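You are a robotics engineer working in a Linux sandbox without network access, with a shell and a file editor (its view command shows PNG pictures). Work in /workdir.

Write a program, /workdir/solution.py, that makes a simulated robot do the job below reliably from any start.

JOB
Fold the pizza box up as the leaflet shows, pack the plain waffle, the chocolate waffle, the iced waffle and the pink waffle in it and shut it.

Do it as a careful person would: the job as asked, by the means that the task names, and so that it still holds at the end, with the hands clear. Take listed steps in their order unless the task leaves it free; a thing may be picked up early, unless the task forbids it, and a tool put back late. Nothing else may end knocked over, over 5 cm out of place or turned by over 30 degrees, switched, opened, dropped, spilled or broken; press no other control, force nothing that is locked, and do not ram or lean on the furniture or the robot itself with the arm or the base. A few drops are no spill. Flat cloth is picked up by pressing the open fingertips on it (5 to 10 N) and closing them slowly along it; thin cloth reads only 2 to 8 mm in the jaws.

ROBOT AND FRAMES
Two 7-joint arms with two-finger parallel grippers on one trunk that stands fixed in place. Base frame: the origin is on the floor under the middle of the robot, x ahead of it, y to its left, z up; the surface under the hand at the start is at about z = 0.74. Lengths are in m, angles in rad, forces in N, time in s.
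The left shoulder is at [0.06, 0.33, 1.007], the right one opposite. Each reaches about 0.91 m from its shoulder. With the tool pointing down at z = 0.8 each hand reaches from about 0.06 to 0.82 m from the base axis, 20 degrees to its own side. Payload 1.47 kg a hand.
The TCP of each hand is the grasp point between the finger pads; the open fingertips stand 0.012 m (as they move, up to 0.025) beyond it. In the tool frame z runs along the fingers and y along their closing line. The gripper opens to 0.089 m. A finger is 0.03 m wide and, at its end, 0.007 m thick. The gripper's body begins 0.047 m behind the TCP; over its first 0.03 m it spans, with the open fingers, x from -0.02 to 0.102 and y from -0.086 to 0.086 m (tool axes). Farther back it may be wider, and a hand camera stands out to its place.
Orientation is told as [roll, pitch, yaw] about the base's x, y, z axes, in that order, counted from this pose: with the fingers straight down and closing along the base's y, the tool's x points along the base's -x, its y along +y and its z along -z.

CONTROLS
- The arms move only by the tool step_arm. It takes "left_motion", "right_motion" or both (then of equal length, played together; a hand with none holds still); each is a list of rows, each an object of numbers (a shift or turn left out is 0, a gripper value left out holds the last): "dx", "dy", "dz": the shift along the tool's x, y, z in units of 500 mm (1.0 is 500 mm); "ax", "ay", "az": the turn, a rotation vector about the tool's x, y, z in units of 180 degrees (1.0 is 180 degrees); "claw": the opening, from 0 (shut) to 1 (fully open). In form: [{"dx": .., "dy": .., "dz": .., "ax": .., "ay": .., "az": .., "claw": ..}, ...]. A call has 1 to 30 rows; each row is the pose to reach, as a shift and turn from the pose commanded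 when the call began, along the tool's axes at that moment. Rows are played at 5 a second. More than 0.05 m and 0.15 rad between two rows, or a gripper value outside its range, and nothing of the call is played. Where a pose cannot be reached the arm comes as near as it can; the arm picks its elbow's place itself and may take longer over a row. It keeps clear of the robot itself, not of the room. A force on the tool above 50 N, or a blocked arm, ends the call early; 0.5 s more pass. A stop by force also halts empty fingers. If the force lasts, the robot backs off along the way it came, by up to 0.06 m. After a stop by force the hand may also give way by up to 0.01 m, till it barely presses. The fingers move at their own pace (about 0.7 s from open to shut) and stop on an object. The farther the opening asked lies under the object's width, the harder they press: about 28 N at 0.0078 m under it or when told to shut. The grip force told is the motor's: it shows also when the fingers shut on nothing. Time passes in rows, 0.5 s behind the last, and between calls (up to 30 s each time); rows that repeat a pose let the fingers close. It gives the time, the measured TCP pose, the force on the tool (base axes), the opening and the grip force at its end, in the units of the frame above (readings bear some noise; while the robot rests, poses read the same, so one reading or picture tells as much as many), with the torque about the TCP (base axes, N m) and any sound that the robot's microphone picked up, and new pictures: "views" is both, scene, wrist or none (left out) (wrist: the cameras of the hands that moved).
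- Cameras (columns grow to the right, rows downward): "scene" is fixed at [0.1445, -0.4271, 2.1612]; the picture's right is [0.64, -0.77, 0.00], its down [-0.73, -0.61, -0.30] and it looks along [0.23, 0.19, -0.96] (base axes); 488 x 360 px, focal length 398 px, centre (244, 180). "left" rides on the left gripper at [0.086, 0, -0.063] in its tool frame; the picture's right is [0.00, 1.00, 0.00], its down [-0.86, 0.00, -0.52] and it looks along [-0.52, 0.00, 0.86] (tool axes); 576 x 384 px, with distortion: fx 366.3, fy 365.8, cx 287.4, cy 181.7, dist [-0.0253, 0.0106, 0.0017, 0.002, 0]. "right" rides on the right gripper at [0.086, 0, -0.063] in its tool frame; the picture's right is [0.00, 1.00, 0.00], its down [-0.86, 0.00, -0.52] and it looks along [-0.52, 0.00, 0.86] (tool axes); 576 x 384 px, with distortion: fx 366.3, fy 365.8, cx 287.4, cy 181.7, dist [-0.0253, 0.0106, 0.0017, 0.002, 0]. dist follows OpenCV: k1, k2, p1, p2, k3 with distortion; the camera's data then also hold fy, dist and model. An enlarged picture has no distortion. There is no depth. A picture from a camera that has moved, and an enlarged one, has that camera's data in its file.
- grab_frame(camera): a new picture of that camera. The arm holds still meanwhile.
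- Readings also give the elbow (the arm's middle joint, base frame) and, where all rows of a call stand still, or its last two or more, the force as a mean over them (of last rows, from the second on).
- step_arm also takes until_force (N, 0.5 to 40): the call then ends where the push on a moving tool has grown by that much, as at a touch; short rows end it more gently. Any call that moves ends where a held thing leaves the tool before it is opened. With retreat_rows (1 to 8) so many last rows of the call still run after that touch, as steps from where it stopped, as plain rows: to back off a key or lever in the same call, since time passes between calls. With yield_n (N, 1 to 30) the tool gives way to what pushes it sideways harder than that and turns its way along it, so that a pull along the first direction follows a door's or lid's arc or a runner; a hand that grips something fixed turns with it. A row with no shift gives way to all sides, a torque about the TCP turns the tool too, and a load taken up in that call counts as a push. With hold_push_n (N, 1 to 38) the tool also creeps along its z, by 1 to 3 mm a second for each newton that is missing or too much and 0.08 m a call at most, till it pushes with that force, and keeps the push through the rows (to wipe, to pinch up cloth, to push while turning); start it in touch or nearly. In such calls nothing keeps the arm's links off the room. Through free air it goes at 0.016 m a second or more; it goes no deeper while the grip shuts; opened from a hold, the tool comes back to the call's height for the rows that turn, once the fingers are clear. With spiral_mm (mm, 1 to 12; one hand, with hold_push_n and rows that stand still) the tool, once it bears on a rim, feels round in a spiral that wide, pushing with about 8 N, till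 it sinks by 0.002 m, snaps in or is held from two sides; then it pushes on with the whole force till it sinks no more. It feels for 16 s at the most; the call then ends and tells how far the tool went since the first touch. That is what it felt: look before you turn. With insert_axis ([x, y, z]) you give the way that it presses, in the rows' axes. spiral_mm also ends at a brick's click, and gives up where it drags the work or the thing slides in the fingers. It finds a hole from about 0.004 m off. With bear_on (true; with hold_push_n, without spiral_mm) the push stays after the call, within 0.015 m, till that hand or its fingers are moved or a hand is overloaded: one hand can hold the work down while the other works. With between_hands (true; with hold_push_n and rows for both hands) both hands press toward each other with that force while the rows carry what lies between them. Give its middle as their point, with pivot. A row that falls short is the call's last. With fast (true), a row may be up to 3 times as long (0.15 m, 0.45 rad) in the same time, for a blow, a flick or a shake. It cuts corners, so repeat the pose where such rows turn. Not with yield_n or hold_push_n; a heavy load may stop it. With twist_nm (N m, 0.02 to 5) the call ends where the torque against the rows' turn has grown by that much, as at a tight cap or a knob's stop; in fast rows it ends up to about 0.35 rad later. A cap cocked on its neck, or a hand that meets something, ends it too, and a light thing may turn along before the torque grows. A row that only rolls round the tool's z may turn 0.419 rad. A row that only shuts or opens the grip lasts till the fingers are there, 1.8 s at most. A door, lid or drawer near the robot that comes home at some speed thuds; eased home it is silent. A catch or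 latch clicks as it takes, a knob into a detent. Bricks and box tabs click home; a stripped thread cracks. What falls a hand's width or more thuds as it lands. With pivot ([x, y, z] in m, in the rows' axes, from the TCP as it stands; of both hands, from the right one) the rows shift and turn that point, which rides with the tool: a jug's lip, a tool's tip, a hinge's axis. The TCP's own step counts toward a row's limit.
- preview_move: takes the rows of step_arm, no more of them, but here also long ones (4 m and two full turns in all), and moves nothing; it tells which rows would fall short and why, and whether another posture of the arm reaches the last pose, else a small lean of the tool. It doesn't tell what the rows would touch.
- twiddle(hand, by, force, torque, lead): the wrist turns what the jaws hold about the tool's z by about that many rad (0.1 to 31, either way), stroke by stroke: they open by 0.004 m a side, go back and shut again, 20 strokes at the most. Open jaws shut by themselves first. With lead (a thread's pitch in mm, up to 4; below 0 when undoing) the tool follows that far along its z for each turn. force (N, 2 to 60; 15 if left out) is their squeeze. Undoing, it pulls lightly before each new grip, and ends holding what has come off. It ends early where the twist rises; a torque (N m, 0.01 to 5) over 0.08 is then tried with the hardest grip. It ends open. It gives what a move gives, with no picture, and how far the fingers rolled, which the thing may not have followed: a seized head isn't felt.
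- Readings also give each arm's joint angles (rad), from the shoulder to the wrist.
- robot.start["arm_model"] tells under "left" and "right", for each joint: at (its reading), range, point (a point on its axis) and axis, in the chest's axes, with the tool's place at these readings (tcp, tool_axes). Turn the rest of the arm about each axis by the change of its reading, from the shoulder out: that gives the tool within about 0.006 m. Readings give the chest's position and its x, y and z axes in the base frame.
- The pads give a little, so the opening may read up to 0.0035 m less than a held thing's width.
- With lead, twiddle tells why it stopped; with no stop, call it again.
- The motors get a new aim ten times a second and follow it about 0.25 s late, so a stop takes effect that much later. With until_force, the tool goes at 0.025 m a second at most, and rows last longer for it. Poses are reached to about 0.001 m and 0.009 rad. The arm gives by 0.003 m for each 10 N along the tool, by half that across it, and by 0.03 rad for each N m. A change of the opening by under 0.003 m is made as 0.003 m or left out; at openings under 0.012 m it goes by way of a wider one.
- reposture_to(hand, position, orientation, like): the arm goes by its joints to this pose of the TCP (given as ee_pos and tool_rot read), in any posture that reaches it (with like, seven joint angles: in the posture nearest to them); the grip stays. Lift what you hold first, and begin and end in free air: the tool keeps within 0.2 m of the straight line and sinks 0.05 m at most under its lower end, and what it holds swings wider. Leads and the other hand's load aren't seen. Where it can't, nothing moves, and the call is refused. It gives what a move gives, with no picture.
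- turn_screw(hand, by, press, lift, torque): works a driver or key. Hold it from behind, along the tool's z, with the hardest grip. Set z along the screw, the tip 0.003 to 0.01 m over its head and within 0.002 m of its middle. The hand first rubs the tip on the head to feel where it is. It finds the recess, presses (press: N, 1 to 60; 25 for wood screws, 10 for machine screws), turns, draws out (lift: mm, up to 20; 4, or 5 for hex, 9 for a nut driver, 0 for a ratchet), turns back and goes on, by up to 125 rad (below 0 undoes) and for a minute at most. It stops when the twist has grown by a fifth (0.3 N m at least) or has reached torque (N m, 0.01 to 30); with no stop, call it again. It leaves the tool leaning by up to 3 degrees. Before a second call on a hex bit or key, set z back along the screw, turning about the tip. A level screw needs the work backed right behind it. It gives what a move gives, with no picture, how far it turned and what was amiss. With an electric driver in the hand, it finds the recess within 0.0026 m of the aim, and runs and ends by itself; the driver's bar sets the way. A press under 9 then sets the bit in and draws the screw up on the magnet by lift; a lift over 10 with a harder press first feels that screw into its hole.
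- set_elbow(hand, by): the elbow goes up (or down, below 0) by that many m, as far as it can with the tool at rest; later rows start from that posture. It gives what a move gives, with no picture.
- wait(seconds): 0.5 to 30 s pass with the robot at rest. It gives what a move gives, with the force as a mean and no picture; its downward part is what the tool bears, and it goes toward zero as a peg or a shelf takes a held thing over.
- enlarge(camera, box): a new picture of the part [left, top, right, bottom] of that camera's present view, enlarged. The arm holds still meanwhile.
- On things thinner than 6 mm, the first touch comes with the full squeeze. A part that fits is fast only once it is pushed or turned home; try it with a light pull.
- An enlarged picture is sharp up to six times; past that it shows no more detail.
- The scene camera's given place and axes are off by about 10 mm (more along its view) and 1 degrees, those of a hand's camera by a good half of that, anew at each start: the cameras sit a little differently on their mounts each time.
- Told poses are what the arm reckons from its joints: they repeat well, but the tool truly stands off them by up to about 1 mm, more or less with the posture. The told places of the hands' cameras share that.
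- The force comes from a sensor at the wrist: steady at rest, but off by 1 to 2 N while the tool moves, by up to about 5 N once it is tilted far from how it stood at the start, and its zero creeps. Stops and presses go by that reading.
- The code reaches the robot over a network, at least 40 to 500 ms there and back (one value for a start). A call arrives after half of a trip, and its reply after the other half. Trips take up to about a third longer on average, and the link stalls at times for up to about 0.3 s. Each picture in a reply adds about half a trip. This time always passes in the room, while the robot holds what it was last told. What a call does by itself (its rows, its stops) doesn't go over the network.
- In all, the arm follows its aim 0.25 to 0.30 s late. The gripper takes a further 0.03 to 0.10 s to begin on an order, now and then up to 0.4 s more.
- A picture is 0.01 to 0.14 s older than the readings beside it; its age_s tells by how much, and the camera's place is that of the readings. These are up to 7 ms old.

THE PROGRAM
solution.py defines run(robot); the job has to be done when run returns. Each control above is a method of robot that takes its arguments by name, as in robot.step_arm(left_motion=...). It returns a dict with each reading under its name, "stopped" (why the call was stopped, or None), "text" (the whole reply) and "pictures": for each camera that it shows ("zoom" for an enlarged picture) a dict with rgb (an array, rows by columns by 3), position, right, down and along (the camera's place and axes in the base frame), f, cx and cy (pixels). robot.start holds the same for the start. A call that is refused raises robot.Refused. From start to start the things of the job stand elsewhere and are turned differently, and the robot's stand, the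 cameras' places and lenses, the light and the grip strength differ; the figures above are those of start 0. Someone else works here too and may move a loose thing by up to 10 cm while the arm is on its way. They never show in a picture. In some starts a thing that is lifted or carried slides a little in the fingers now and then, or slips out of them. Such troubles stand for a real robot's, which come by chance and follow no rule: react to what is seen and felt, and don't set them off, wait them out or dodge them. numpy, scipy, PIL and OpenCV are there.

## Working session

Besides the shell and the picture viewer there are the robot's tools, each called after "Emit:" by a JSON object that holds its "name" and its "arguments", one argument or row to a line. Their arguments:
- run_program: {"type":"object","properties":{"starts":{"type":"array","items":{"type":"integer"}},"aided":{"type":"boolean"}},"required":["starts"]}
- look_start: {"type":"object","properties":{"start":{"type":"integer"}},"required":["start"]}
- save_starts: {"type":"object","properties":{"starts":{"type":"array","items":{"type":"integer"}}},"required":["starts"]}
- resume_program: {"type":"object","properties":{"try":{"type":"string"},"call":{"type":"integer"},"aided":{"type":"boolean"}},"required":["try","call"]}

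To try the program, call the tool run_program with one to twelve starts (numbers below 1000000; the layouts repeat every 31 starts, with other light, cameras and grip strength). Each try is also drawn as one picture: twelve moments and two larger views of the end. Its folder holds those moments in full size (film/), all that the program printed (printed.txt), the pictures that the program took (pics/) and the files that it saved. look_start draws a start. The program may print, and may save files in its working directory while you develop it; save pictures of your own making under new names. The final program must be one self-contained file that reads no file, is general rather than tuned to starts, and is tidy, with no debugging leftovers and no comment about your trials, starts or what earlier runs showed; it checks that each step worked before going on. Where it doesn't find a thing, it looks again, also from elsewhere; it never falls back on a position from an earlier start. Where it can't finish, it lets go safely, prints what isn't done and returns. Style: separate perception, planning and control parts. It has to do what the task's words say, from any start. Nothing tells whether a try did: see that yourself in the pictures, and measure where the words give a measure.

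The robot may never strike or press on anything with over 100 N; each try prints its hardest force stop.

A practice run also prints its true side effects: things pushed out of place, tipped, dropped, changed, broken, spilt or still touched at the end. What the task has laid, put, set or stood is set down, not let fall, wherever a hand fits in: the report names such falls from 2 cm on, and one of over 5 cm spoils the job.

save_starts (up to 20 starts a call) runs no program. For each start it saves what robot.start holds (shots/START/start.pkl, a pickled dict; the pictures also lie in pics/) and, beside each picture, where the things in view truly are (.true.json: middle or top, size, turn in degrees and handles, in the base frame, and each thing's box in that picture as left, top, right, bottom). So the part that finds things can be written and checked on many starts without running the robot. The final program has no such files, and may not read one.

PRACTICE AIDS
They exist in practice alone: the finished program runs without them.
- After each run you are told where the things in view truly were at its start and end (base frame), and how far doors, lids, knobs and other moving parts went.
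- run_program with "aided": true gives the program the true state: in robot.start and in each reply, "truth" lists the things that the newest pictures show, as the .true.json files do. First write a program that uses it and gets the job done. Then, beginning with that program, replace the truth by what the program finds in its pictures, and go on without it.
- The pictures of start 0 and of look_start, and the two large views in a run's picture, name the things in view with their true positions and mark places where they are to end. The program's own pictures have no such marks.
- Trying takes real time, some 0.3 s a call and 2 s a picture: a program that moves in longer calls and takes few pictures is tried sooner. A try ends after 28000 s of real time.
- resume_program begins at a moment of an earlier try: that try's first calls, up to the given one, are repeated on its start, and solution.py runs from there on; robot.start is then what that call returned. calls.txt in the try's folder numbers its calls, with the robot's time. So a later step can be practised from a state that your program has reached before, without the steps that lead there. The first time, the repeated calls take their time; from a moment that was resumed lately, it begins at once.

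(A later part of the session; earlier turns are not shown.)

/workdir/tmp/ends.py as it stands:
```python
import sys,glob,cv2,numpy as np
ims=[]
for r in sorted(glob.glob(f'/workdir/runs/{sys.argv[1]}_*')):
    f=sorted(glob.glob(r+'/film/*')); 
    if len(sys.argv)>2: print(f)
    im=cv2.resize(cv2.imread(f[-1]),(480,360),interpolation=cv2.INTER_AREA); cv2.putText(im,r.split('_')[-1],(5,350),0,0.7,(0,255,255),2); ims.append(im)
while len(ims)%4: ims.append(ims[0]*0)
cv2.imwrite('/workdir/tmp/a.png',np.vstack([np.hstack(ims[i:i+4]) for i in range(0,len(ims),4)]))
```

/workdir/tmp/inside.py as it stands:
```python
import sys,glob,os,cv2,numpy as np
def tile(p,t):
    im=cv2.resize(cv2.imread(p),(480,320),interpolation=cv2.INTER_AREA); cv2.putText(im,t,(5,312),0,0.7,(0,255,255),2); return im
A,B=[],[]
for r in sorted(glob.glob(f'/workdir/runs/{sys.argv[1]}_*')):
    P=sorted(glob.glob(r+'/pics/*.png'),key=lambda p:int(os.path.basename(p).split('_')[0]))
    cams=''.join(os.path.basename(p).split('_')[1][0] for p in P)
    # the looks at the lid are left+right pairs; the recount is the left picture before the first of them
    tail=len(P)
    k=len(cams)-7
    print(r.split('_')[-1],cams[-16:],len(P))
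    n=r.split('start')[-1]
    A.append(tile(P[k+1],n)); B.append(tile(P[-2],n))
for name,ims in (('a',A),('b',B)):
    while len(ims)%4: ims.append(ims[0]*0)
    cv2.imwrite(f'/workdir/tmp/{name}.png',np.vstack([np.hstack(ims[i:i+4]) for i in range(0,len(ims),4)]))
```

```bash
cd /workdir && python3 tmp/inside.py 123 && cp tmp/a.png tmp/in123.png && cp tmp/b.png tmp/shut123.png && python3 tmp/ends.py 123 && cp tmp/a.png tmp/ends123.png; python3 tmp/overhang.py 123; ls runs/123_start1303; grep -n -i -E "block|stopp" runs/123_start1303/calls.txt | cut -c1-300 | head -20; head -5 runs/123_start1303/calls.txt | cut -c1-300
```

```text
start1291 rllrlrllrlllrrlr 88
start1292 rllrlrllrlllrrlr 82
start1294 rllrlrllrlllrrlr 84
start1295 rllrlrllrlllrrlr 83
start1297 rllrlrllrlllrrlr 97
start1300 rllrlrllrlllrrlr 103
start1301 lllllrllrlllrrlr 94
start1302 lrslrsllrlllrrlr 108
start1303 rllrlrllrlllrrlr 96
start1307 rllrlrllrlllrrlr 102
start1311 rllrlrllrlllrrlr 122
start1329 rllrlrllrlllrrlr 88
1291 edge x 270 near corners over the edge (mm) [-25. -29.] middle inside 130
1292 edge x 365 near corners over the edge (mm) [-28. -56.] middle inside 144
1294 edge x 321 near corners over the edge (mm) [ 22. -30.] middle inside 99
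1295 edge x 317 near corners over the edge (mm) [ -5. -55.] middle inside 133
1297 edge x 366 near corners over the edge (mm) [23. -4.] middle inside 92
1300 edge x 418 near corners over the edge (mm) [-18. -18.] middle inside 118
1301 edge x 319 near corners over the edge (mm) [19. -8.] middle inside 96
1302 edge x 265 near corners over the edge (mm) [-14. -41.] middle inside 134
1303 edge x 250 near corners over the edge (mm) [-20. -49.] middle inside 137
1307 edge x 464 near corners over the edge (mm) [18. 14.] middle inside 85
1311 edge x 418 near corners over the edge (mm) [-15. -15.] middle inside 118
1329 edge x 266 near corners over the edge (mm) [ -5. -61.] middle inside 136
calls.txt
film
film.png
pics
printed.txt
solution.py
1 3.2 s reposture_to
2 6.6 s reposture_to
3 6.8 s grab_frame
4 9.8 s step_arm
5 10.0 s grab_frame
```

```bash
cd /workdir && sed -n 1500,1752p solution.py
```

```text
# ========================================================================= control

class Chain:
    """One arm's kinematics (m, rad), for working out how far it gives under a load."""
    JOINT_GIVE = vec(1.0, 0.86, 1.09, 1.29, 1.7, 1.2, 1.2) * 1e-3
    GREATEST_GIVE = 32.5

    def __init__(self, start, hand):
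        model = start["arm_model"][hand]
        chest, origin = np.array(start["chest axes"]).T, np.array(start["chest position"])
        self.zero = np.array(model["at"])
        self.lowest, self.highest = np.array(model["range"]).T
        self.points = np.array(model["point"]) @ chest.T + origin
        self.joint_axes = np.array([unit(axis) for axis in model["axis"]]) @ chest.T
        self.tcp = chest @ model["tcp"] + origin
        self.axes = Rotation.from_matrix(chest @ np.array(model["tool_axes"]).T).as_matrix()

    def forward(self, joints):
        """The tool's place and axes, and the Jacobian."""
        turns = Rotation.from_rotvec(self.joint_axes * (joints - self.zero)[:, None]).as_matrix()
        turn, shift = np.eye(3), ZERO
        points, axes = np.empty((7, 3)), np.empty((7, 3))
        for i in range(7):
            points[i], axes[i] = turn @ self.points[i] + shift, turn @ self.joint_axes[i]
            turn = turn @ turns[i]
            shift = points[i] - turn @ self.points[i]
        tcp = turn @ self.tcp + shift
        return tcp, turn @ self.axes, np.vstack([np.cross(axes, tcp - points).T, axes.T])

    def inverse(self, way, joints, rounds):
        """Joint angles near `joints` that reach the way, and the error that is left."""
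        weights = vec(1, 1, 1, 0.3, 0.3, 0.3)
        for _ in range(rounds):
            tcp, axes, jacobian = self.forward(joints)
            error = weights * np.r_[way.tcp / 1000 - tcp, np.radians(turn_of(way.axes @ axes.T))]
            jacobian = jacobian * weights[:, None]
            change = jacobian.T @ np.linalg.solve(jacobian @ jacobian.T + 1e-4 * np.eye(6), error)
            size = np.abs(change).max()
            joints = np.clip(joints + change * min(1, 0.3 / (size + 1e-9)), self.lowest + 0.02, self.highest - 0.02)
            if size < 1e-4:
                break
        return joints, np.linalg.norm(error)

    def easy_posture(self, way):
        """A posture for the way with the elbow up and the wrist far from its stops."""
        def unease(found):
            joints, error = found
            return 1000 * error + 0.3 * (abs(joints[2]) + abs(joints[4])) + 3 * max(0, abs(joints[6]) - 2.5)

        seeds = [vec(first, 0.2, third, 1.4, 0, 1.2, last)
                 for last in (-2, 0, 2) for first, third in ((0.5, 0), (0, 0.6))]
        return min((self.inverse(way, seed, 60) for seed in seeds), key=unease)[0]

    def aim(self, way, joints):
        """What to command so that the tool, bearing the way's force, ends up on the way.

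        An aim that lies too far off would count as a blocked arm, so a stretched arm presses a little less.
        """
        if not way.force.any():
            return way.tcp, way.axes
        jacobian = self.forward(self.inverse(way, joints, 6)[0])[2]
        torque = np.cross(way.axes @ way.tip / 1000, way.force)
        give = jacobian @ (self.JOINT_GIVE * (jacobian.T @ np.r_[way.force, torque]))
        along = way.axes[:, 2]
        shift = 1000 * give[:3] + 0.2 * way.force + 0.1 * along * (along @ way.force)
        share = min(1.0, self.GREATEST_GIVE / np.linalg.norm(shift))
        return way.tcp - share * shift, turn_by(-share * np.degrees(give[3:] + 0.029 * torque)) @ way.axes


class Arms:
    """Drives both hands along ways given in the robot's frame."""
    ROWS_A_CALL = 30
    TURN_A_ROW = 7.8
    TOOL_GIVE, PAD_GIVE = 0.2, 3.2
    HIGH = 270.0
    WINDING_JOINTS, WOUND_UP, NEAR_STOPS = [0, 2, 4], (1.7, 1.1, 1.7), (1.9, 2.6, 2.2)

    def __init__(self, robot):
        self.robot = robot
        self.reading = robot.start
        self.clicks = 0
        self.chain = {hand: Chain(robot.start, hand) for hand in HANDS}
        self.way = {hand: self.measured(hand) for hand in HANDS}
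        self.sent = {hand: (way.tcp, way.axes) for hand, way in self.way.items()}

    def measured(self, hand):
        """The hand's pose and opening at the last reading."""
        axes = Rotation.from_euler("xyz", self.reading[hand + "_tool_rot"]).as_matrix() @ FINGERS_DOWN
        gap = float(np.clip(self.reading[hand + "_opening"] * 1000, 0, FULL_GAP))
        return Way(np.array(self.reading[hand + "_ee_pos"]) * 1000, axes, gap=gap)

    def force(self, hand):
        return np.array(self.reading.get(hand + "_mean force", self.reading[hand + "_ft_force"]))

    def overshoot(self, hand, way):
        """How far the edge that the finger bears on lies beyond where the way has it; nothing if it isn't felt."""
        direction = unit(way.force * (1, 1, 0))
        felt = self.force(hand) @ direction
        if felt < 0.4 * way.force @ direction:
            return ZERO
        beyond = (self.measured(hand).about(way.tip).point - way.point) @ direction
        return direction * np.clip(beyond + self.TOOL_GIVE * felt - self.PAD_GIVE, -5, 5)

    def squeeze(self, hand):
        return self.reading[hand + "_grasp_force"]

    def joints(self, hand):
        return np.array(self.reading[hand + "_joint angles"])

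    def picture(self, camera):
        return self._listen(self.robot.grab_frame(camera=camera))["pictures"][camera]

    def jump(self, hand, way):
        """Goes by the joints, through free air, into an easy posture."""
        orientation = Rotation.from_matrix(way.axes @ FINGERS_DOWN).as_euler("xyz")
        self.reading = self._listen(self.robot.reposture_to(
            hand=hand, position=(way.tcp / 1000).tolist(), orientation=orientation.tolist(),
            like=self.chain[hand].easy_posture(way).tolist()))
        if self.reading["stopped"]:
            self._resume_from_here(hand)
            raise Trouble(f"the {hand} arm was stopped on its way")
        self.way[hand] = way.but(gap=self.way[hand].gap)
        self.sent[hand] = way.tcp, way.axes

    def move(self, ways, step=45.0, push=6.0, rest=0, until_force=None):
        """Leads each hand through its list of ways, in rows of at most `step` mm and `push` N.

        With `until_force` it ends at a touch, and tells whether there was one.
        """
        rows = {hand: [] for hand in ways}
        for i in range(max(map(len, ways.values()))):
            legs = {hand: (self.way[hand], route[min(i, len(route) - 1)]) for hand, route in ways.items()}
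            count = max(self._row_count(here, goal, step, push) for here, goal in legs.values())
            for hand, (here, goal) in legs.items():
                for k in range(count):
                    way = here.toward(goal, (k + 1) / count)
                    rows[hand].append((*self.chain[hand].aim(way, self.joints(hand)), way.gap))
                self.way[hand] = goal
        rows = {hand: poses + poses[-1:] * rest for hand, poses in rows.items()}
        while any(rows.values()):
            rows = self._play(rows, until_force)
            if rows is None:
                return True
        return False

    def travel(self, goals, height):
        """Takes hands through free air, at least `height` over the table."""
        try:
            self.move({hand: route(hand, self.way[hand], goal, height) for hand, goal in goals.items()})
        except Shortfall:
            self.move({hand: route(hand, self.way[hand], goal, 0) for hand, goal in goals.items()})
        for hand in goals:
            here, (tcp, axes) = self.measured(hand), self.sent[hand]
            if np.linalg.norm(here.tcp - tcp) > 2 or np.linalg.norm(turn_of(here.axes.T @ axes)) > 1:
                self._resume_from_here(hand)

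    def unwind(self, hand):
        """Brings a wound-up arm into an easy posture, high over the table; a low hand goes there only if it must."""
        way = self.way[hand]
        limits = self.WOUND_UP if way.tcp[2] > TABLE_Z + self.HIGH else self.NEAR_STOPS
        if np.any(np.abs(self.joints(hand)[self.WINDING_JOINTS]) > limits):
            high = within_reach(hand, raised(way, self.HIGH))
            with suppress(Shortfall, self.robot.Refused):
                self.move({hand: [high]})
                self.jump(hand, high)
            self.move({hand: [way]})

    def press(self, hand, grip):
        """Comes down from hovering, feeling for anything in the way, and presses.

        The result is the grip, corrected for where the card was met and for how far the arm really gives.
        """
        if self.move({hand: [grip.lifted(7)]}, 10, until_force=4):
            raise Trouble("something is in the way of the hand")
        idle, wanted = self.force(hand), grip.force[2]
        self.move({hand: [grip.lifted(2), grip.but(force=0.55 * grip.force)]}, 4, rest=2)
        if not wanted:
            return grip
        grip = grip.shifted(UP * np.clip(self.measured(hand).tcp[2] - grip.tcp[2], -3, 3))
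        for share in (0.55, 1.0):
            felt = (self.force(hand) - idle)[2]
            if felt < 0.2 * wanted:
                raise Trouble("there is nothing under the hand")
            grip = grip.but(force=UP * np.clip(grip.force[2] * share * wanted / felt, 0.45 * wanted, 1.15 * wanted))
            self.move({hand: [grip]}, 4, rest=2)
        return grip

    def _listen(self, reply):
        """Counts the clicks that a reply tells of."""
        self.clicks += sum(line.count("click") for line in reply["text"].splitlines() if line.startswith("heard"))
        return reply

    def _row_count(self, here, goal, step, push):
        """How many rows it takes from one way to the next."""
        return int(np.ceil(max(np.linalg.norm(goal.tcp - here.tcp) / step,
                               np.linalg.norm(goal.point - here.about(goal.tip).point) / step,
                               np.linalg.norm(turn_of(here.axes.T @ goal.axes)) / self.TURN_A_ROW,
                               np.linalg.norm(goal.force - here.force) / push, 0.5) - 1e-6))

    def _play(self, rows, until_force):
        """Plays one call's worth of rows; gives those that are left, or None after a wanted touch."""
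        now = {hand: poses[:self.ROWS_A_CALL] for hand, poses in rows.items()}
        arguments = {hand + "_motion": [self._row(hand, *pose) for pose in poses] for hand, poses in now.items()}
        if until_force:
            arguments["until_force"] = until_force
        try:
            self.reading = self._listen(self.robot.step_arm(**arguments))
        except self.robot.Refused as refusal:
            for hand in rows:
                self.way[hand] = Way(*self.sent[hand], gap=self.way[hand].gap)
            raise Shortfall(f"a move was refused: {refusal}") from refusal
        text, stopped = self.reading["text"], self.reading["stopped"]
        shortfalls = np.array(re.findall(r"short by ([\d.]+) m and ([\d.]+) rad", text), float).reshape(-1, 2)
        if not stopped and np.all(shortfalls < (0.004, 0.03)):
            self.sent.update({hand: poses[-1][:2] for hand, poses in now.items()})
            return {hand: poses[self.ROWS_A_CALL:] for hand, poses in rows.items()}
        if stopped and "left the tool" in text:
            return self._rest_of(rows)
        for hand in rows:
            self._resume_from_here(hand)
        if not stopped:
            raise Shortfall("a pose is out of reach")
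        if not until_force:
            raise Trouble(f"a move was {stopped}")
        return None

    def _row(self, hand, tcp, axes, gap):
        """A pose as a row of step_arm."""
        start, start_axes = self.sent[hand]
        values = np.r_[start_axes.T @ (tcp - start) / 500, turn_of(start_axes.T @ axes) / 180,
                       np.clip(gap / FULL_GAP, 0, 1)]
        return dict(zip(("dx", "dy", "dz", "ax", "ay", "az", "claw"), values.tolist()))

    def _rest_of(self, rows):
        """The rows that a call had not yet played when something slid off a finger."""
        reached = 1
        for hand, poses in rows.items():
            here = self.measured(hand)
            self.sent[hand] = here.tcp, here.axes
            misses = [np.linalg.norm(tcp - here.tcp) + 3 * np.linalg.norm(turn_of(axes.T @ here.axes))
                      for tcp, axes, _ in poses[:self.ROWS_A_CALL]]
            reached = max(reached, int(np.argmin(misses)))
        return {hand: poses[reached:] for hand, poses in rows.items()}

    def _resume_from_here(self, hand):
        """Takes the measured pose for the commanded one, as the robot does after a stop."""
        here = self.measured(hand)
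        self.way[hand] = here.but(gap=self.way[hand].gap)
        self.sent[hand] = here.tcp, here.axes


# ============================================================================= job
```

```bash
cd /workdir && sed -n 1752,2250p solution.py
```

```text
# ============================================================================= job

class Job:
    """Folds, packs and shuts the box, looking before and after every step."""
    ATTEMPTS = 6
    BRACE = 0.65
    HOVER = 70.0
    CARRY = 70.0
    SHUT, AJAR = 6.0, 35.0

    def __init__(self, robot):
        self.arms = Arms(robot)
        self.cameras = {camera: Calibration() for camera in (*HANDS, "scene")}
        self.start_views = [View(camera, picture, self.cameras[camera])
                            for camera, picture in robot.start["pictures"].items()]
        self.folds, self.waffles, self.packed = {}, {}, set()
        self.regrips = Counter()
        self.box = self.room = self.arranger = None
        self.stages_done, self.holding = 0, False

    # ---- looking

    def view(self, camera):
        return View(camera, self.arms.picture(camera), self.cameras[camera])

    def travel(self, **goals):
        """Takes the named hands to their goals, over the top of the box."""
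        self.arms.travel(goals, max(polygon[:, 2].max() for polygon in faces(self.folds)) + 60)
        for hand in goals:
            self.arms.unwind(hand)

    def scan(self, shift):
        """Views of the whole table, taken from `shift` farther to the left."""
        def looking(eye_y, target):
            return viewing(vec(480, eye_y + shift, TABLE_Z + 520), vec(*target, TABLE_Z), U)

        views = [self.view("scene")]
        for left, right in (((420, 150), (420, -420)), ((720, 150), (720, -330)), ((600, 330), (560, -680))):
            with suppress(Shortfall):
                self.travel(left=looking(200, left), right=looking(-380, right))
            views += [self.view(hand) for hand in HANDS]
        views.append(self.view("scene"))
        self.travel(**{hand: resting(hand) for hand in HANDS})
        return views

    def circle(self, middle):
        """Views of that point from each hand, at several heights and turns of the wrist."""
        views = []
        for hand in HANDS:
            bearing = angle_of(middle - SHOULDER[hand])
            for roll, height in ((-70, 400), (0, 280), (70, 400)):
                with suppress(Shortfall):
                    self.travel(**{hand: watching(hand, middle, vec(*heading(bearing + roll), 0), height)})
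                views.append(self.view(hand))
            self.travel(**{hand: resting(hand)})
        return views + [self.view("scene")]

    def survey(self):
        """Finds the blank, calibrates the cameras on it, maps the table and chooses the order of the two sides."""
        for hand in ("right", "left"):
            self.arms.jump(hand, resting(hand))
        for shift, least_agreement in ((0, 0.6), (-60, 0.5), (60, 0.4)):
            for calibration in self.cameras.values():
                calibration.mount = np.zeros(6)
            wide = self.scan(shift)
            close = self.circle(search_box(wide, {}, 0).outer(-30 * V))
            views = ([] if shift else self.start_views) + wide + close
            sighting = fit_box(views, search_box(close, {}, 0), {}, (), tuple(self.cameras), (16, 10, 5, 3, 2))
            if sighting.agreement > least_agreement:
                break
        else:
            raise Trouble("the blank wasn't found")
        self.box, self.room = sighting.frame, Room(views, sighting)
        arrangers = [Arranger(self.room, [*order, PACKING, SHUTTING]) for order in ORDERS]
        self.arranger = min(arrangers, key=lambda arranger: arranger.outlook(self.box))

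    def locate(self, views):
        """Fits the box anew, and searches the table for it if it isn't where it was."""
        sighting = fit_box(views, self.box, self.folds, tuple(self.folds))
        if sighting.agreement < 0.35:
            found = search_box(views + [self.view("scene")], self.folds, self.box.turn)
            elsewhere = fit_box(views, found, self.folds, tuple(self.folds))
            sighting = elsewhere if elsewhere.agreement > max(sighting.agreement, 0.15) + 0.03 else sighting
        if sighting.agreement < 0.08:
            raise Trouble("the box isn't to be seen")
        moved = self.box.apart(sighting.frame)[0]
        self.set_box(sighting.frame)
        return moved

    def set_box(self, frame):
        """Notes the box's new place; what lies in it has gone along."""
        self.waffles.update({name: Waffle(frame.place(waffle.frame.within(self.box)), CARD)
                             for name, waffle in self.waffles.items() if waffle.floor == CARD})
        self.box = frame

    def overlooking(self, hand, v):
        """The hand's camera over the box, on its own side of `v`."""
        return watching(hand, self.box.outer(vec(-10, v + SIDE[hand] * 60, 0)), self.box.axes @ U,
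                        aside=self.box.axes @ V * SIDE[hand] * 80, rolls=(0, 50, 75) if hand == "left" else (0,))

    def overlook(self, hand, v):
        """A view from over the box, or from as near to there as the arm gets."""
        with suppress(Shortfall):
            self.travel(**{hand: self.overlooking(hand, v)})
        return self.view(hand)

    # ---- placing and folding the box

    def release(self, *hands):
        """Eases the hands off the card and lifts them."""
        self.arms.move({hand: [self.arms.way[hand].lifted(1), self.arms.way[hand].lifted(7)] for hand in hands}, 5)
        self.arms.move({hand: [self.arms.way[hand].lifted(self.HOVER)] for hand in hands}, 30)

    def slide(self, hold, frames):
        """Slides the box through the frames, with the hands that the hold names."""
        def opened(way):
            return way if way.force.any() else way.but(gap=36.0)

        def dragging(ways):
            friction = -0.3 * ways[0].force[2] * unit(ways[-1].point - ways[0].point + UP * 5) * (1, 1, 0)
            return [way.but(force=way.force + friction) for way in ways[1:]] + ways[-1:]

        paths = {hand: [frame.carry(way) for frame in frames] for hand, way in hold.items()}
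        self.travel(**{hand: opened(paths[hand][0]).lifted(self.HOVER) if hand in paths else resting(hand)
                       for hand in HANDS})
        for hand, ways in paths.items():
            self.arms.press(hand, opened(ways[0]))
        self.arms.move({hand: ways[:1] for hand, ways in paths.items()}, rest=2)
        self.arms.move({hand: dragging(ways) for hand, ways in paths.items()}, 12)
        self.set_box(frames[-1])
        self.arms.move({hand: [opened(ways[-1])] for hand, ways in paths.items()}, rest=1)
        self.release(*paths)
        if "left" in paths:
            self.travel(left=resting("left"))
        self.locate([self.overlook("right", 0)])

    def arrange(self, stage, leave=False):
        """Brings the box to where the coming steps have room; with `leave`, to another such place."""
        for _ in range(self.ATTEMPTS):
            drag = self.arranger.drag(stage, self.box, self.folds, leave)
            if not drag:
                return
            hold, frames = drag
            self.slide(hold, frames)
            if leave and self.box.apart(frames[-1])[0] < 6:
                return
            leave = False

    def pin_down(self, step):
        """Brings the worker's camera over the box and has the other hand press the box on the table."""
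        worker, holder = step.worker, OTHER[step.worker]
        hover = self.box.carry(step.grip).lifted(self.HOVER)
        try:
            self.travel(**{worker: self.overlooking(worker, step.grip.point[1]), holder: hover})
            view = self.view(worker)
        except Shortfall:
            self.travel(**{worker: resting(worker), holder: hover})
            view = self.overlook(worker, step.grip.point[1])
        if self.locate([view]) > 12:
            raise Trouble("the box has been moved")
        grip = self.arms.press(holder, self.box.carry(step.grip))
        self.locate([self.view(worker)])
        return grip

    def play(self, step, grip=None):
        """Plays a step's strokes; a hand that holds the box braces against the other's push."""
        started, correction = set(), ZERO
        for stroke in step.strokes:
            ways = {hand: [self.box.carry(way).shifted(correction) for way in own] for hand, own in stroke.ways.items()}
            for hand in set(ways) - started:
                self.travel(**{hand: ways[hand][0]})
                started.add(hand)
            pushes = [way.force * (1, 1, 0) for own in ways.values() for way in own]
            if grip:
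                ways[OTHER[step.worker]] = [grip.but(force=stroke.pinning * grip.force - self.BRACE * push)
                                            for push in pushes]
            idle = self.arms.force("left")
            self.arms.move(ways, stroke.step, push=3, rest=int(np.any(pushes)))
            if stroke.feels_edge:
                correction = self.arms.overshoot(step.worker, ways[step.worker][-1])
            if stroke.bears_edge and np.linalg.norm(self.arms.force(step.worker)[:2]) < 4:
                raise Trouble("the finger has slipped off the edge")
            if stroke.feels_card and self.arms.measured(step.worker).gap < CARD / 3:
                raise Trouble("the flap isn't in the jaws")
            if stroke.runs_free and (self.arms.force("left") - idle)[2] > 4:
                raise Trouble("the flap has caught on the front wall")

    def took(self, step):
        """Tells whether the creases now stand as the step should leave them."""
        name, wanted = next(iter(step.result.items()))
        done = {**self.folds, **step.result}
        self.folds, before = done, self.folds
        if step.seen_from is None:
            return True
        views = [self.overlook(step.worker, step.seen_from)]
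        snagged = self.locate(views) > 8 and step.snags
        guesses = sorted(range(-45 if "ear" in name else 0, 136, 5), key=lambda angle: abs(angle - wanted))
        angle = likeliest(views, [Sighting(self.box, {**done, name: guess}) for guess in guesses]).folds[name]
        if snagged or self.arms.clicks < step.clicks or angle < (0.75 if step.snags else 0.6) * wanted:
            self.folds = before
            return False
        return True

    def fold(self, stage):
        """Does one stage of the leaflet; if it doesn't take, tries again, also with the box standing elsewhere."""
        plain_form, self.arms.clicks = self.arranger.stages[stage][0], 0
        for attempt in range(self.ATTEMPTS):
            try:
                if attempt and plain_form.settles and self.took(plain_form):
                    return
                self.arrange(stage, leave=attempt in (2, 4))
                step = self.arranger.form(stage, self.box)
                grip = self.pin_down(step)
                self.folds = {**dict.fromkeys(step.result, 0), **self.folds}
                self.play(step, grip)
                self.release(OTHER[step.worker])
                if self.took(step):
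                    return
            except Trouble as trouble:
                self.recover(trouble)
        raise Trouble(f"the {plain_form.name} won't fold")

    def let_go(self):
        """Takes the load off both hands, sets down what they hold, opens them and lifts them clear."""
        with suppress(Trouble):
            if self.holding:
                way = self.arms.way["left"]
                self.arms.move({"left": [way.lifted(TABLE_Z + 3 - way.point[2])]}, 4, until_force=2.5)
        self.holding = False
        for hand in HANDS:
            way = self.arms.way[hand]
            opened = way.lifted(0 if way.gap else 12).but(gap=min(max(way.gap + 10, 30), FULL_GAP))
            if way.point[2] < TABLE_Z + 250:
                with suppress(Trouble):
                    self.arms.move({hand: [way.lifted(0), opened.but(gap=way.gap), opened, opened, opened,
                                           opened.lifted(self.HOVER)]}, 15)
            elif CARD / 3 < self.arms.measured(hand).gap - way.gap:
                with suppress(Trouble):
                    self.arms.move({hand: [way.lifted(0).but(gap=FULL_GAP)]}, rest=5)
        for hand in HANDS:
            try:
                self.travel(**{hand: resting(hand)})
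            except Trouble:
                with suppress(Trouble, self.arms.robot.Refused):
                    self.arms.jump(hand, resting(hand))

    def recover(self, trouble):
        """Clears the hands after a trouble and finds the box again."""
        print(f"trying again: {trouble}")
        self.let_go()
        self.locate([self.overlook("right", -30)])

    # ---- packing and shutting

    def watch(self, point, aside=0.0):
        """A view of the point from the left hand, which stands off from over it by `aside` to the left."""
        outward = unit((point - SHOULDER["left"]) * (1, 1, 0))
        way = watching("left", point - outward * 30, outward, 330, aside * np.cross(UP, outward), FULL_GAP)
        with suppress(Shortfall):
            self.travel(left=way)
        return self.view("left")

    def find(self, names):
        """Looks for the waffles where the first was last seen, then over the board, the box and the table around.

        The result is where the first one is, or else what is most like it.
        """
        board, box = self.room.board.origin, self.box.origin
        missing, matches = list(names), []
        last = [self.waffles[name].frame.origin for name in names[:1] if name in self.waffles]
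        for point in last + [board, box, (board + box) / 2, board + V * 150, board + U * 120, box + V * 200]:
            view = self.watch(point)
            seen = {name: find_waffle(view, name, point, 220, self.box) for name in missing}
            self.waffles.update({name: waffle for name, waffle in seen.items() if waffle})
            missing = [name for name in missing if not seen[name]]
            if not missing:
                break
            if names[0] in missing:
                others = [waffle.frame for name, waffle in self.waffles.items() if name not in missing]
                matches.append(match_waffle(view, names[0], point, 220, self.box, 2 * WAFFLE_HEIGHT, others))
        return max(matches, key=lambda match: match[0])[1] if names[0] in missing else self.waffles[names[0]].frame

    def study(self, names):
        """Finds the waffles anew, and looks at the first from all round, since it may lean on something."""
        views = [self.view("right")]
        self.travel(right=resting("right"))
        name, near = names[0], self.find(names).origin
        views += [self.watch(near, aside) for aside in (-150, -50, 50, 150)]
        waffle = find_leaning(views, name, near)
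        if not waffle or waffle.tilt.angle < 9 and waffle.floor < WAFFLE_HEIGHT - 3:
            waffle = next(filter(None, (find_waffle(view, name, near, 40, self.box) for view in views[1:])), waffle)
        if not waffle:
            raise Trouble(f"the {name} waffle isn't to be seen")
        self.waffles[name] = waffle

    def lies_as_thought(self, name, lean, flip, endwise):
        """Hovers over the waffle, notes exactly where it lies and tells whether it was thought to lie there.

        A sheen can hide its pockets, so a waffle that isn't seen from there is looked at from other sides.
        """
        def spot(view):
            return find_waffle(view.levelled(waffle.tilt), name, waffle.frame.origin, 30, self.box, waffle.floor)

        waffle = self.waffles[name]
        hover = grasp(waffle, lean, flip, endwise, self.HOVER).but(gap=FULL_GAP)
        self.travel(left=hover)
        seen = spot(self.view("left"))
        if not seen:
            seen = spot(self.watch(waffle.frame.origin, 150)) or spot(self.watch(waffle.frame.origin))
            if seen:
                self.travel(left=hover)
        turn = seen and wrap(seen.frame.turn - waffle.frame.turn, 180)
        as_thought = seen and seen.frame.apart(waffle.frame)[0] < 11 and abs(turn) < 12
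        if not seen or not as_thought and waffle.floor != CARD:
            raise Trouble(f"the {name} waffle isn't where it was")
        self.waffles[name] = replace(waffle, frame=replace(seen.frame, turn=waffle.frame.turn + turn), view=seen.view)
        return as_thought

    def take(self, name, carry):
        """Grips the waffle softly and lifts it; gives the way in which it was gripped."""
        waffle = self.waffles[name]
        grip, upward = grasp(waffle, carry.lean, carry.flip, carry.endwise), waffle.tilt.turn @ UP
        opened = grip.but(gap=min(grip.gap + Packer.APPROACH, FULL_GAP))
        self.arms.move({"left": [opened.shifted(24 * upward)]}, 20)
        if self.arms.move({"left": [opened]}, 2, until_force=3):
            rise = (self.arms.way["left"].tcp - grip.tcp) @ upward
            if rise > BOARD_HEIGHT:
                raise Trouble(f"a finger met something beside the {name} waffle")
            grip = grip.but(tip=grip.tip - grip.axes.T @ upward * (rise + 1.5))
        for squeeze in (5, 8.2):
            held = grip.but(gap=grip.gap - squeeze)
            self.arms.move({"left": [held]}, rest=2)
            if self.arms.squeeze("left") > 1.5:
                break
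        if self.regrips[name] < 2 and abs(drift(waffle, self.view("left"))) > 7:
            self.regrips[name] += 1
            raise Trouble(f"the {name} waffle isn't held by its middle")
        self.holding = True
        lifted = held.lifted(self.CARRY - min(waffle.floor, BOARD_HEIGHT))
        self.arms.move({"left": [held.shifted(10 * upward), lifted]}, 12)
        self.check_held(name)
        return held

    def check_held(self, name):
        if self.arms.squeeze("left") < 0.5:
            self.holding = False
            raise Trouble(f"the {name} waffle isn't in the fingers")

    def bring(self, name, carry, held):
        """Carries the waffle over its goal, which follows the box; gives that goal and the way that sets it down."""
        goal = carry.goal
        slot = goal.frame.within(self.box)
        for _ in range(self.ATTEMPTS):
            way = grasp(goal, carry.lean, -1, carry.endwise).but(tip=held.tip, gap=held.gap)
            self.arms.travel({"left": way.lifted(self.CARRY - goal.floor)}, 0)
            self.check_held(name)
            if self.locate([self.view("right")]) < 6 or goal.floor != CARD:
                return goal, way
            goal = Waffle(self.box.place(slot), CARD)
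        raise Trouble("the box doesn't stand still")

    def set_down(self, name, way, width):
        """Lowers the waffle till it is borne and lets it go; tells whether it came down all the way."""
        touched = self.arms.move({"left": [way.lifted(-1)]}, 3, until_force=2.5)
        self.check_held(name)
        if touched and self.arms.way["left"].tcp[2] > way.tcp[2] + WAFFLE_HEIGHT - 2:
            self.arms.move({"left": [way.lifted(self.CARRY)]}, 10)
            return False
        opened = self.arms.way["left"].but(gap=min(width + Packer.RELEASE, FULL_GAP))
        self.arms.move({"left": [opened]}, rest=2)
        self.holding = False
        self.arms.move({"left": [opened.lifted(25), opened.lifted(self.HOVER)]}, 10)
        return True

    def carry_over(self, name, carry):
        """Takes the waffle to the carry's goal, or back to where it was if something is in the way there."""
        width = WAFFLE_LENGTH if carry.endwise else WAFFLE_WIDTH
        held = self.take(name, carry)
        goal, way = self.bring(name, carry, held)
        if not self.set_down(name, way, width):
            self.arms.travel({"left": held.lifted(self.CARRY)}, 0)
            self.set_down(name, held, width)
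            raise Trouble(f"the {name} waffle met something on its way down")
        self.waffles[name] = goal

    def pack_next(self, waiting, turn):
        """Packs the first of the waiting waffles, or brings it to where it can be taken better."""
        name = waiting[0]
        self.arrange(len(FOLDING))
        self.locate([self.overlook("right", -110)])
        packer = Packer(self.room, self.box, self.waffles)
        carry = packer.plan([name for name in waiting if name in self.waffles], turn)[1] or packer.relay(name)
        if not carry:
            if self.waffles[name].floor != CARD:
                raise Trouble(f"the hand can't get at the {name} waffle")
            self.packed.add(name)
        elif self.lies_as_thought(name, carry.lean, carry.flip, carry.endwise):
            self.carry_over(name, carry)
            if self.lies_as_thought(name, carry.lean, -1, carry.endwise) and carry.goal.floor == CARD:
                self.packed.add(name)

    def pack_rest(self, turn, unsure):
        """Packs the waffles that are left, in their order; if `unsure` where they lie, it studies that first."""
        for _ in range(self.ATTEMPTS * len(WAFFLES)):
            waiting = [name for name in WAFFLES if name not in self.packed]
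            if not waiting:
                return
            try:
                if unsure or waiting[0] not in self.waffles:
                    self.study(waiting)
                unsure = False
                self.pack_next(waiting, turn)
            except Trouble as trouble:
                self.recover(trouble)
                unsure = True
        raise Trouble("not all the waffles are packed")

    def recount(self):
        """Looks over the box once more; a waffle that isn't seen lying in it is no longer counted as packed."""
        self.travel(right=resting("right"))
        missing = set(WAFFLES)
        for aside in (0, -80, 80):
            if missing:
                view = self.watch(self.box.origin, aside)
                seen = {name: find_waffle(view, name, self.box.origin, 60, self.box) for name in missing}
                missing -= {name for name, waffle in seen.items() if waffle and waffle.floor == CARD}
        self.packed -= missing

    def pack(self):
        """Finds the waffles, chooses which way they are to lie in the box, and packs them."""
        self.arrange(len(FOLDING))
        self.locate([self.overlook("right", -110)])
        self.find(WAFFLES)
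        packer = Packer(self.room, self.box, self.waffles)
        turn = min((0, 90), key=lambda turn: packer.plan(list(self.waffles), turn)[0] if self.waffles else 0)
        self.pack_rest(turn, unsure=False)
        self.recount()
        self.pack_rest(turn, unsure=True)

    def lid_opening(self):
        """How far the lid stands open, as seen from both hands."""
        with suppress(Shortfall):
            self.travel(left=self.overlooking("left", 0), right=self.overlooking("right", -110))
        views = [self.view(hand) for hand in HANDS]
        sightings = []
        for shifts in ((0,), (-18, 18)):
            sightings += [fit_box(views, self.box.place(Frame(0, shift, 0)), {**self.folds, **state}, tuple(state))
                          for shift in shifts for state in LID_STATES]
            seen = likeliest(views, sightings)
            if seen.agreement > 0.4:
                break
        self.set_box(seen.frame)
        self.folds = seen.folds
        return 180 - seen.folds["back wall"] - seen.folds["lid"]

    def shut(self):
        """Shuts the lid, and tucks it in again for as long as it is seen to stand open."""
        stage = len(FOLDING) + 1
        self.arrange(stage)
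        for _ in range(self.ATTEMPTS):
            try:
                opening = self.lid_opening()
                if opening < self.SHUT and self.folds["flap"] > 50:
                    return
                step = self.arranger.form(stage, self.box)
                if opening < self.AJAR:
                    step = replace(step, strokes=step.mending)
                self.travel(left=self.box.carry(step.strokes[0].ways["left"][0]))
                if self.locate([self.view("right")]) > 12:
                    raise Trouble("the box has been moved")
                self.play(step)
            except Trouble as trouble:
                print(f"trying again: {trouble}")
                self.let_go()
        raise Trouble("the lid won't shut")

    def undone(self):
        """What is left of the job, in words."""
        stages = (self.arranger.stages if self.arranger else FOLDING)[self.stages_done:len(FOLDING)]
        return ([f"the {forms[0].name} isn't folded" for forms in stages]
                + [f"the {name} waffle isn't packed" for name in WAFFLES if name not in self.packed]
                + ["the box isn't shut"])


def run(robot):
    """Does the job, or lets go and tells what is left of it."""
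    job = Job(robot)
    try:
        job.survey()
        for stage in range(len(FOLDING)):
            job.fold(stage)
            job.stages_done += 1
        job.pack()
        job.shut()
        print("done: the box is folded, packed and shut")
    except (Trouble, robot.Refused) as trouble:
        print(f"giving up, since {trouble}. Not done: {'; '.join(job.undone())}.")
    finally:
        job.let_go()
```

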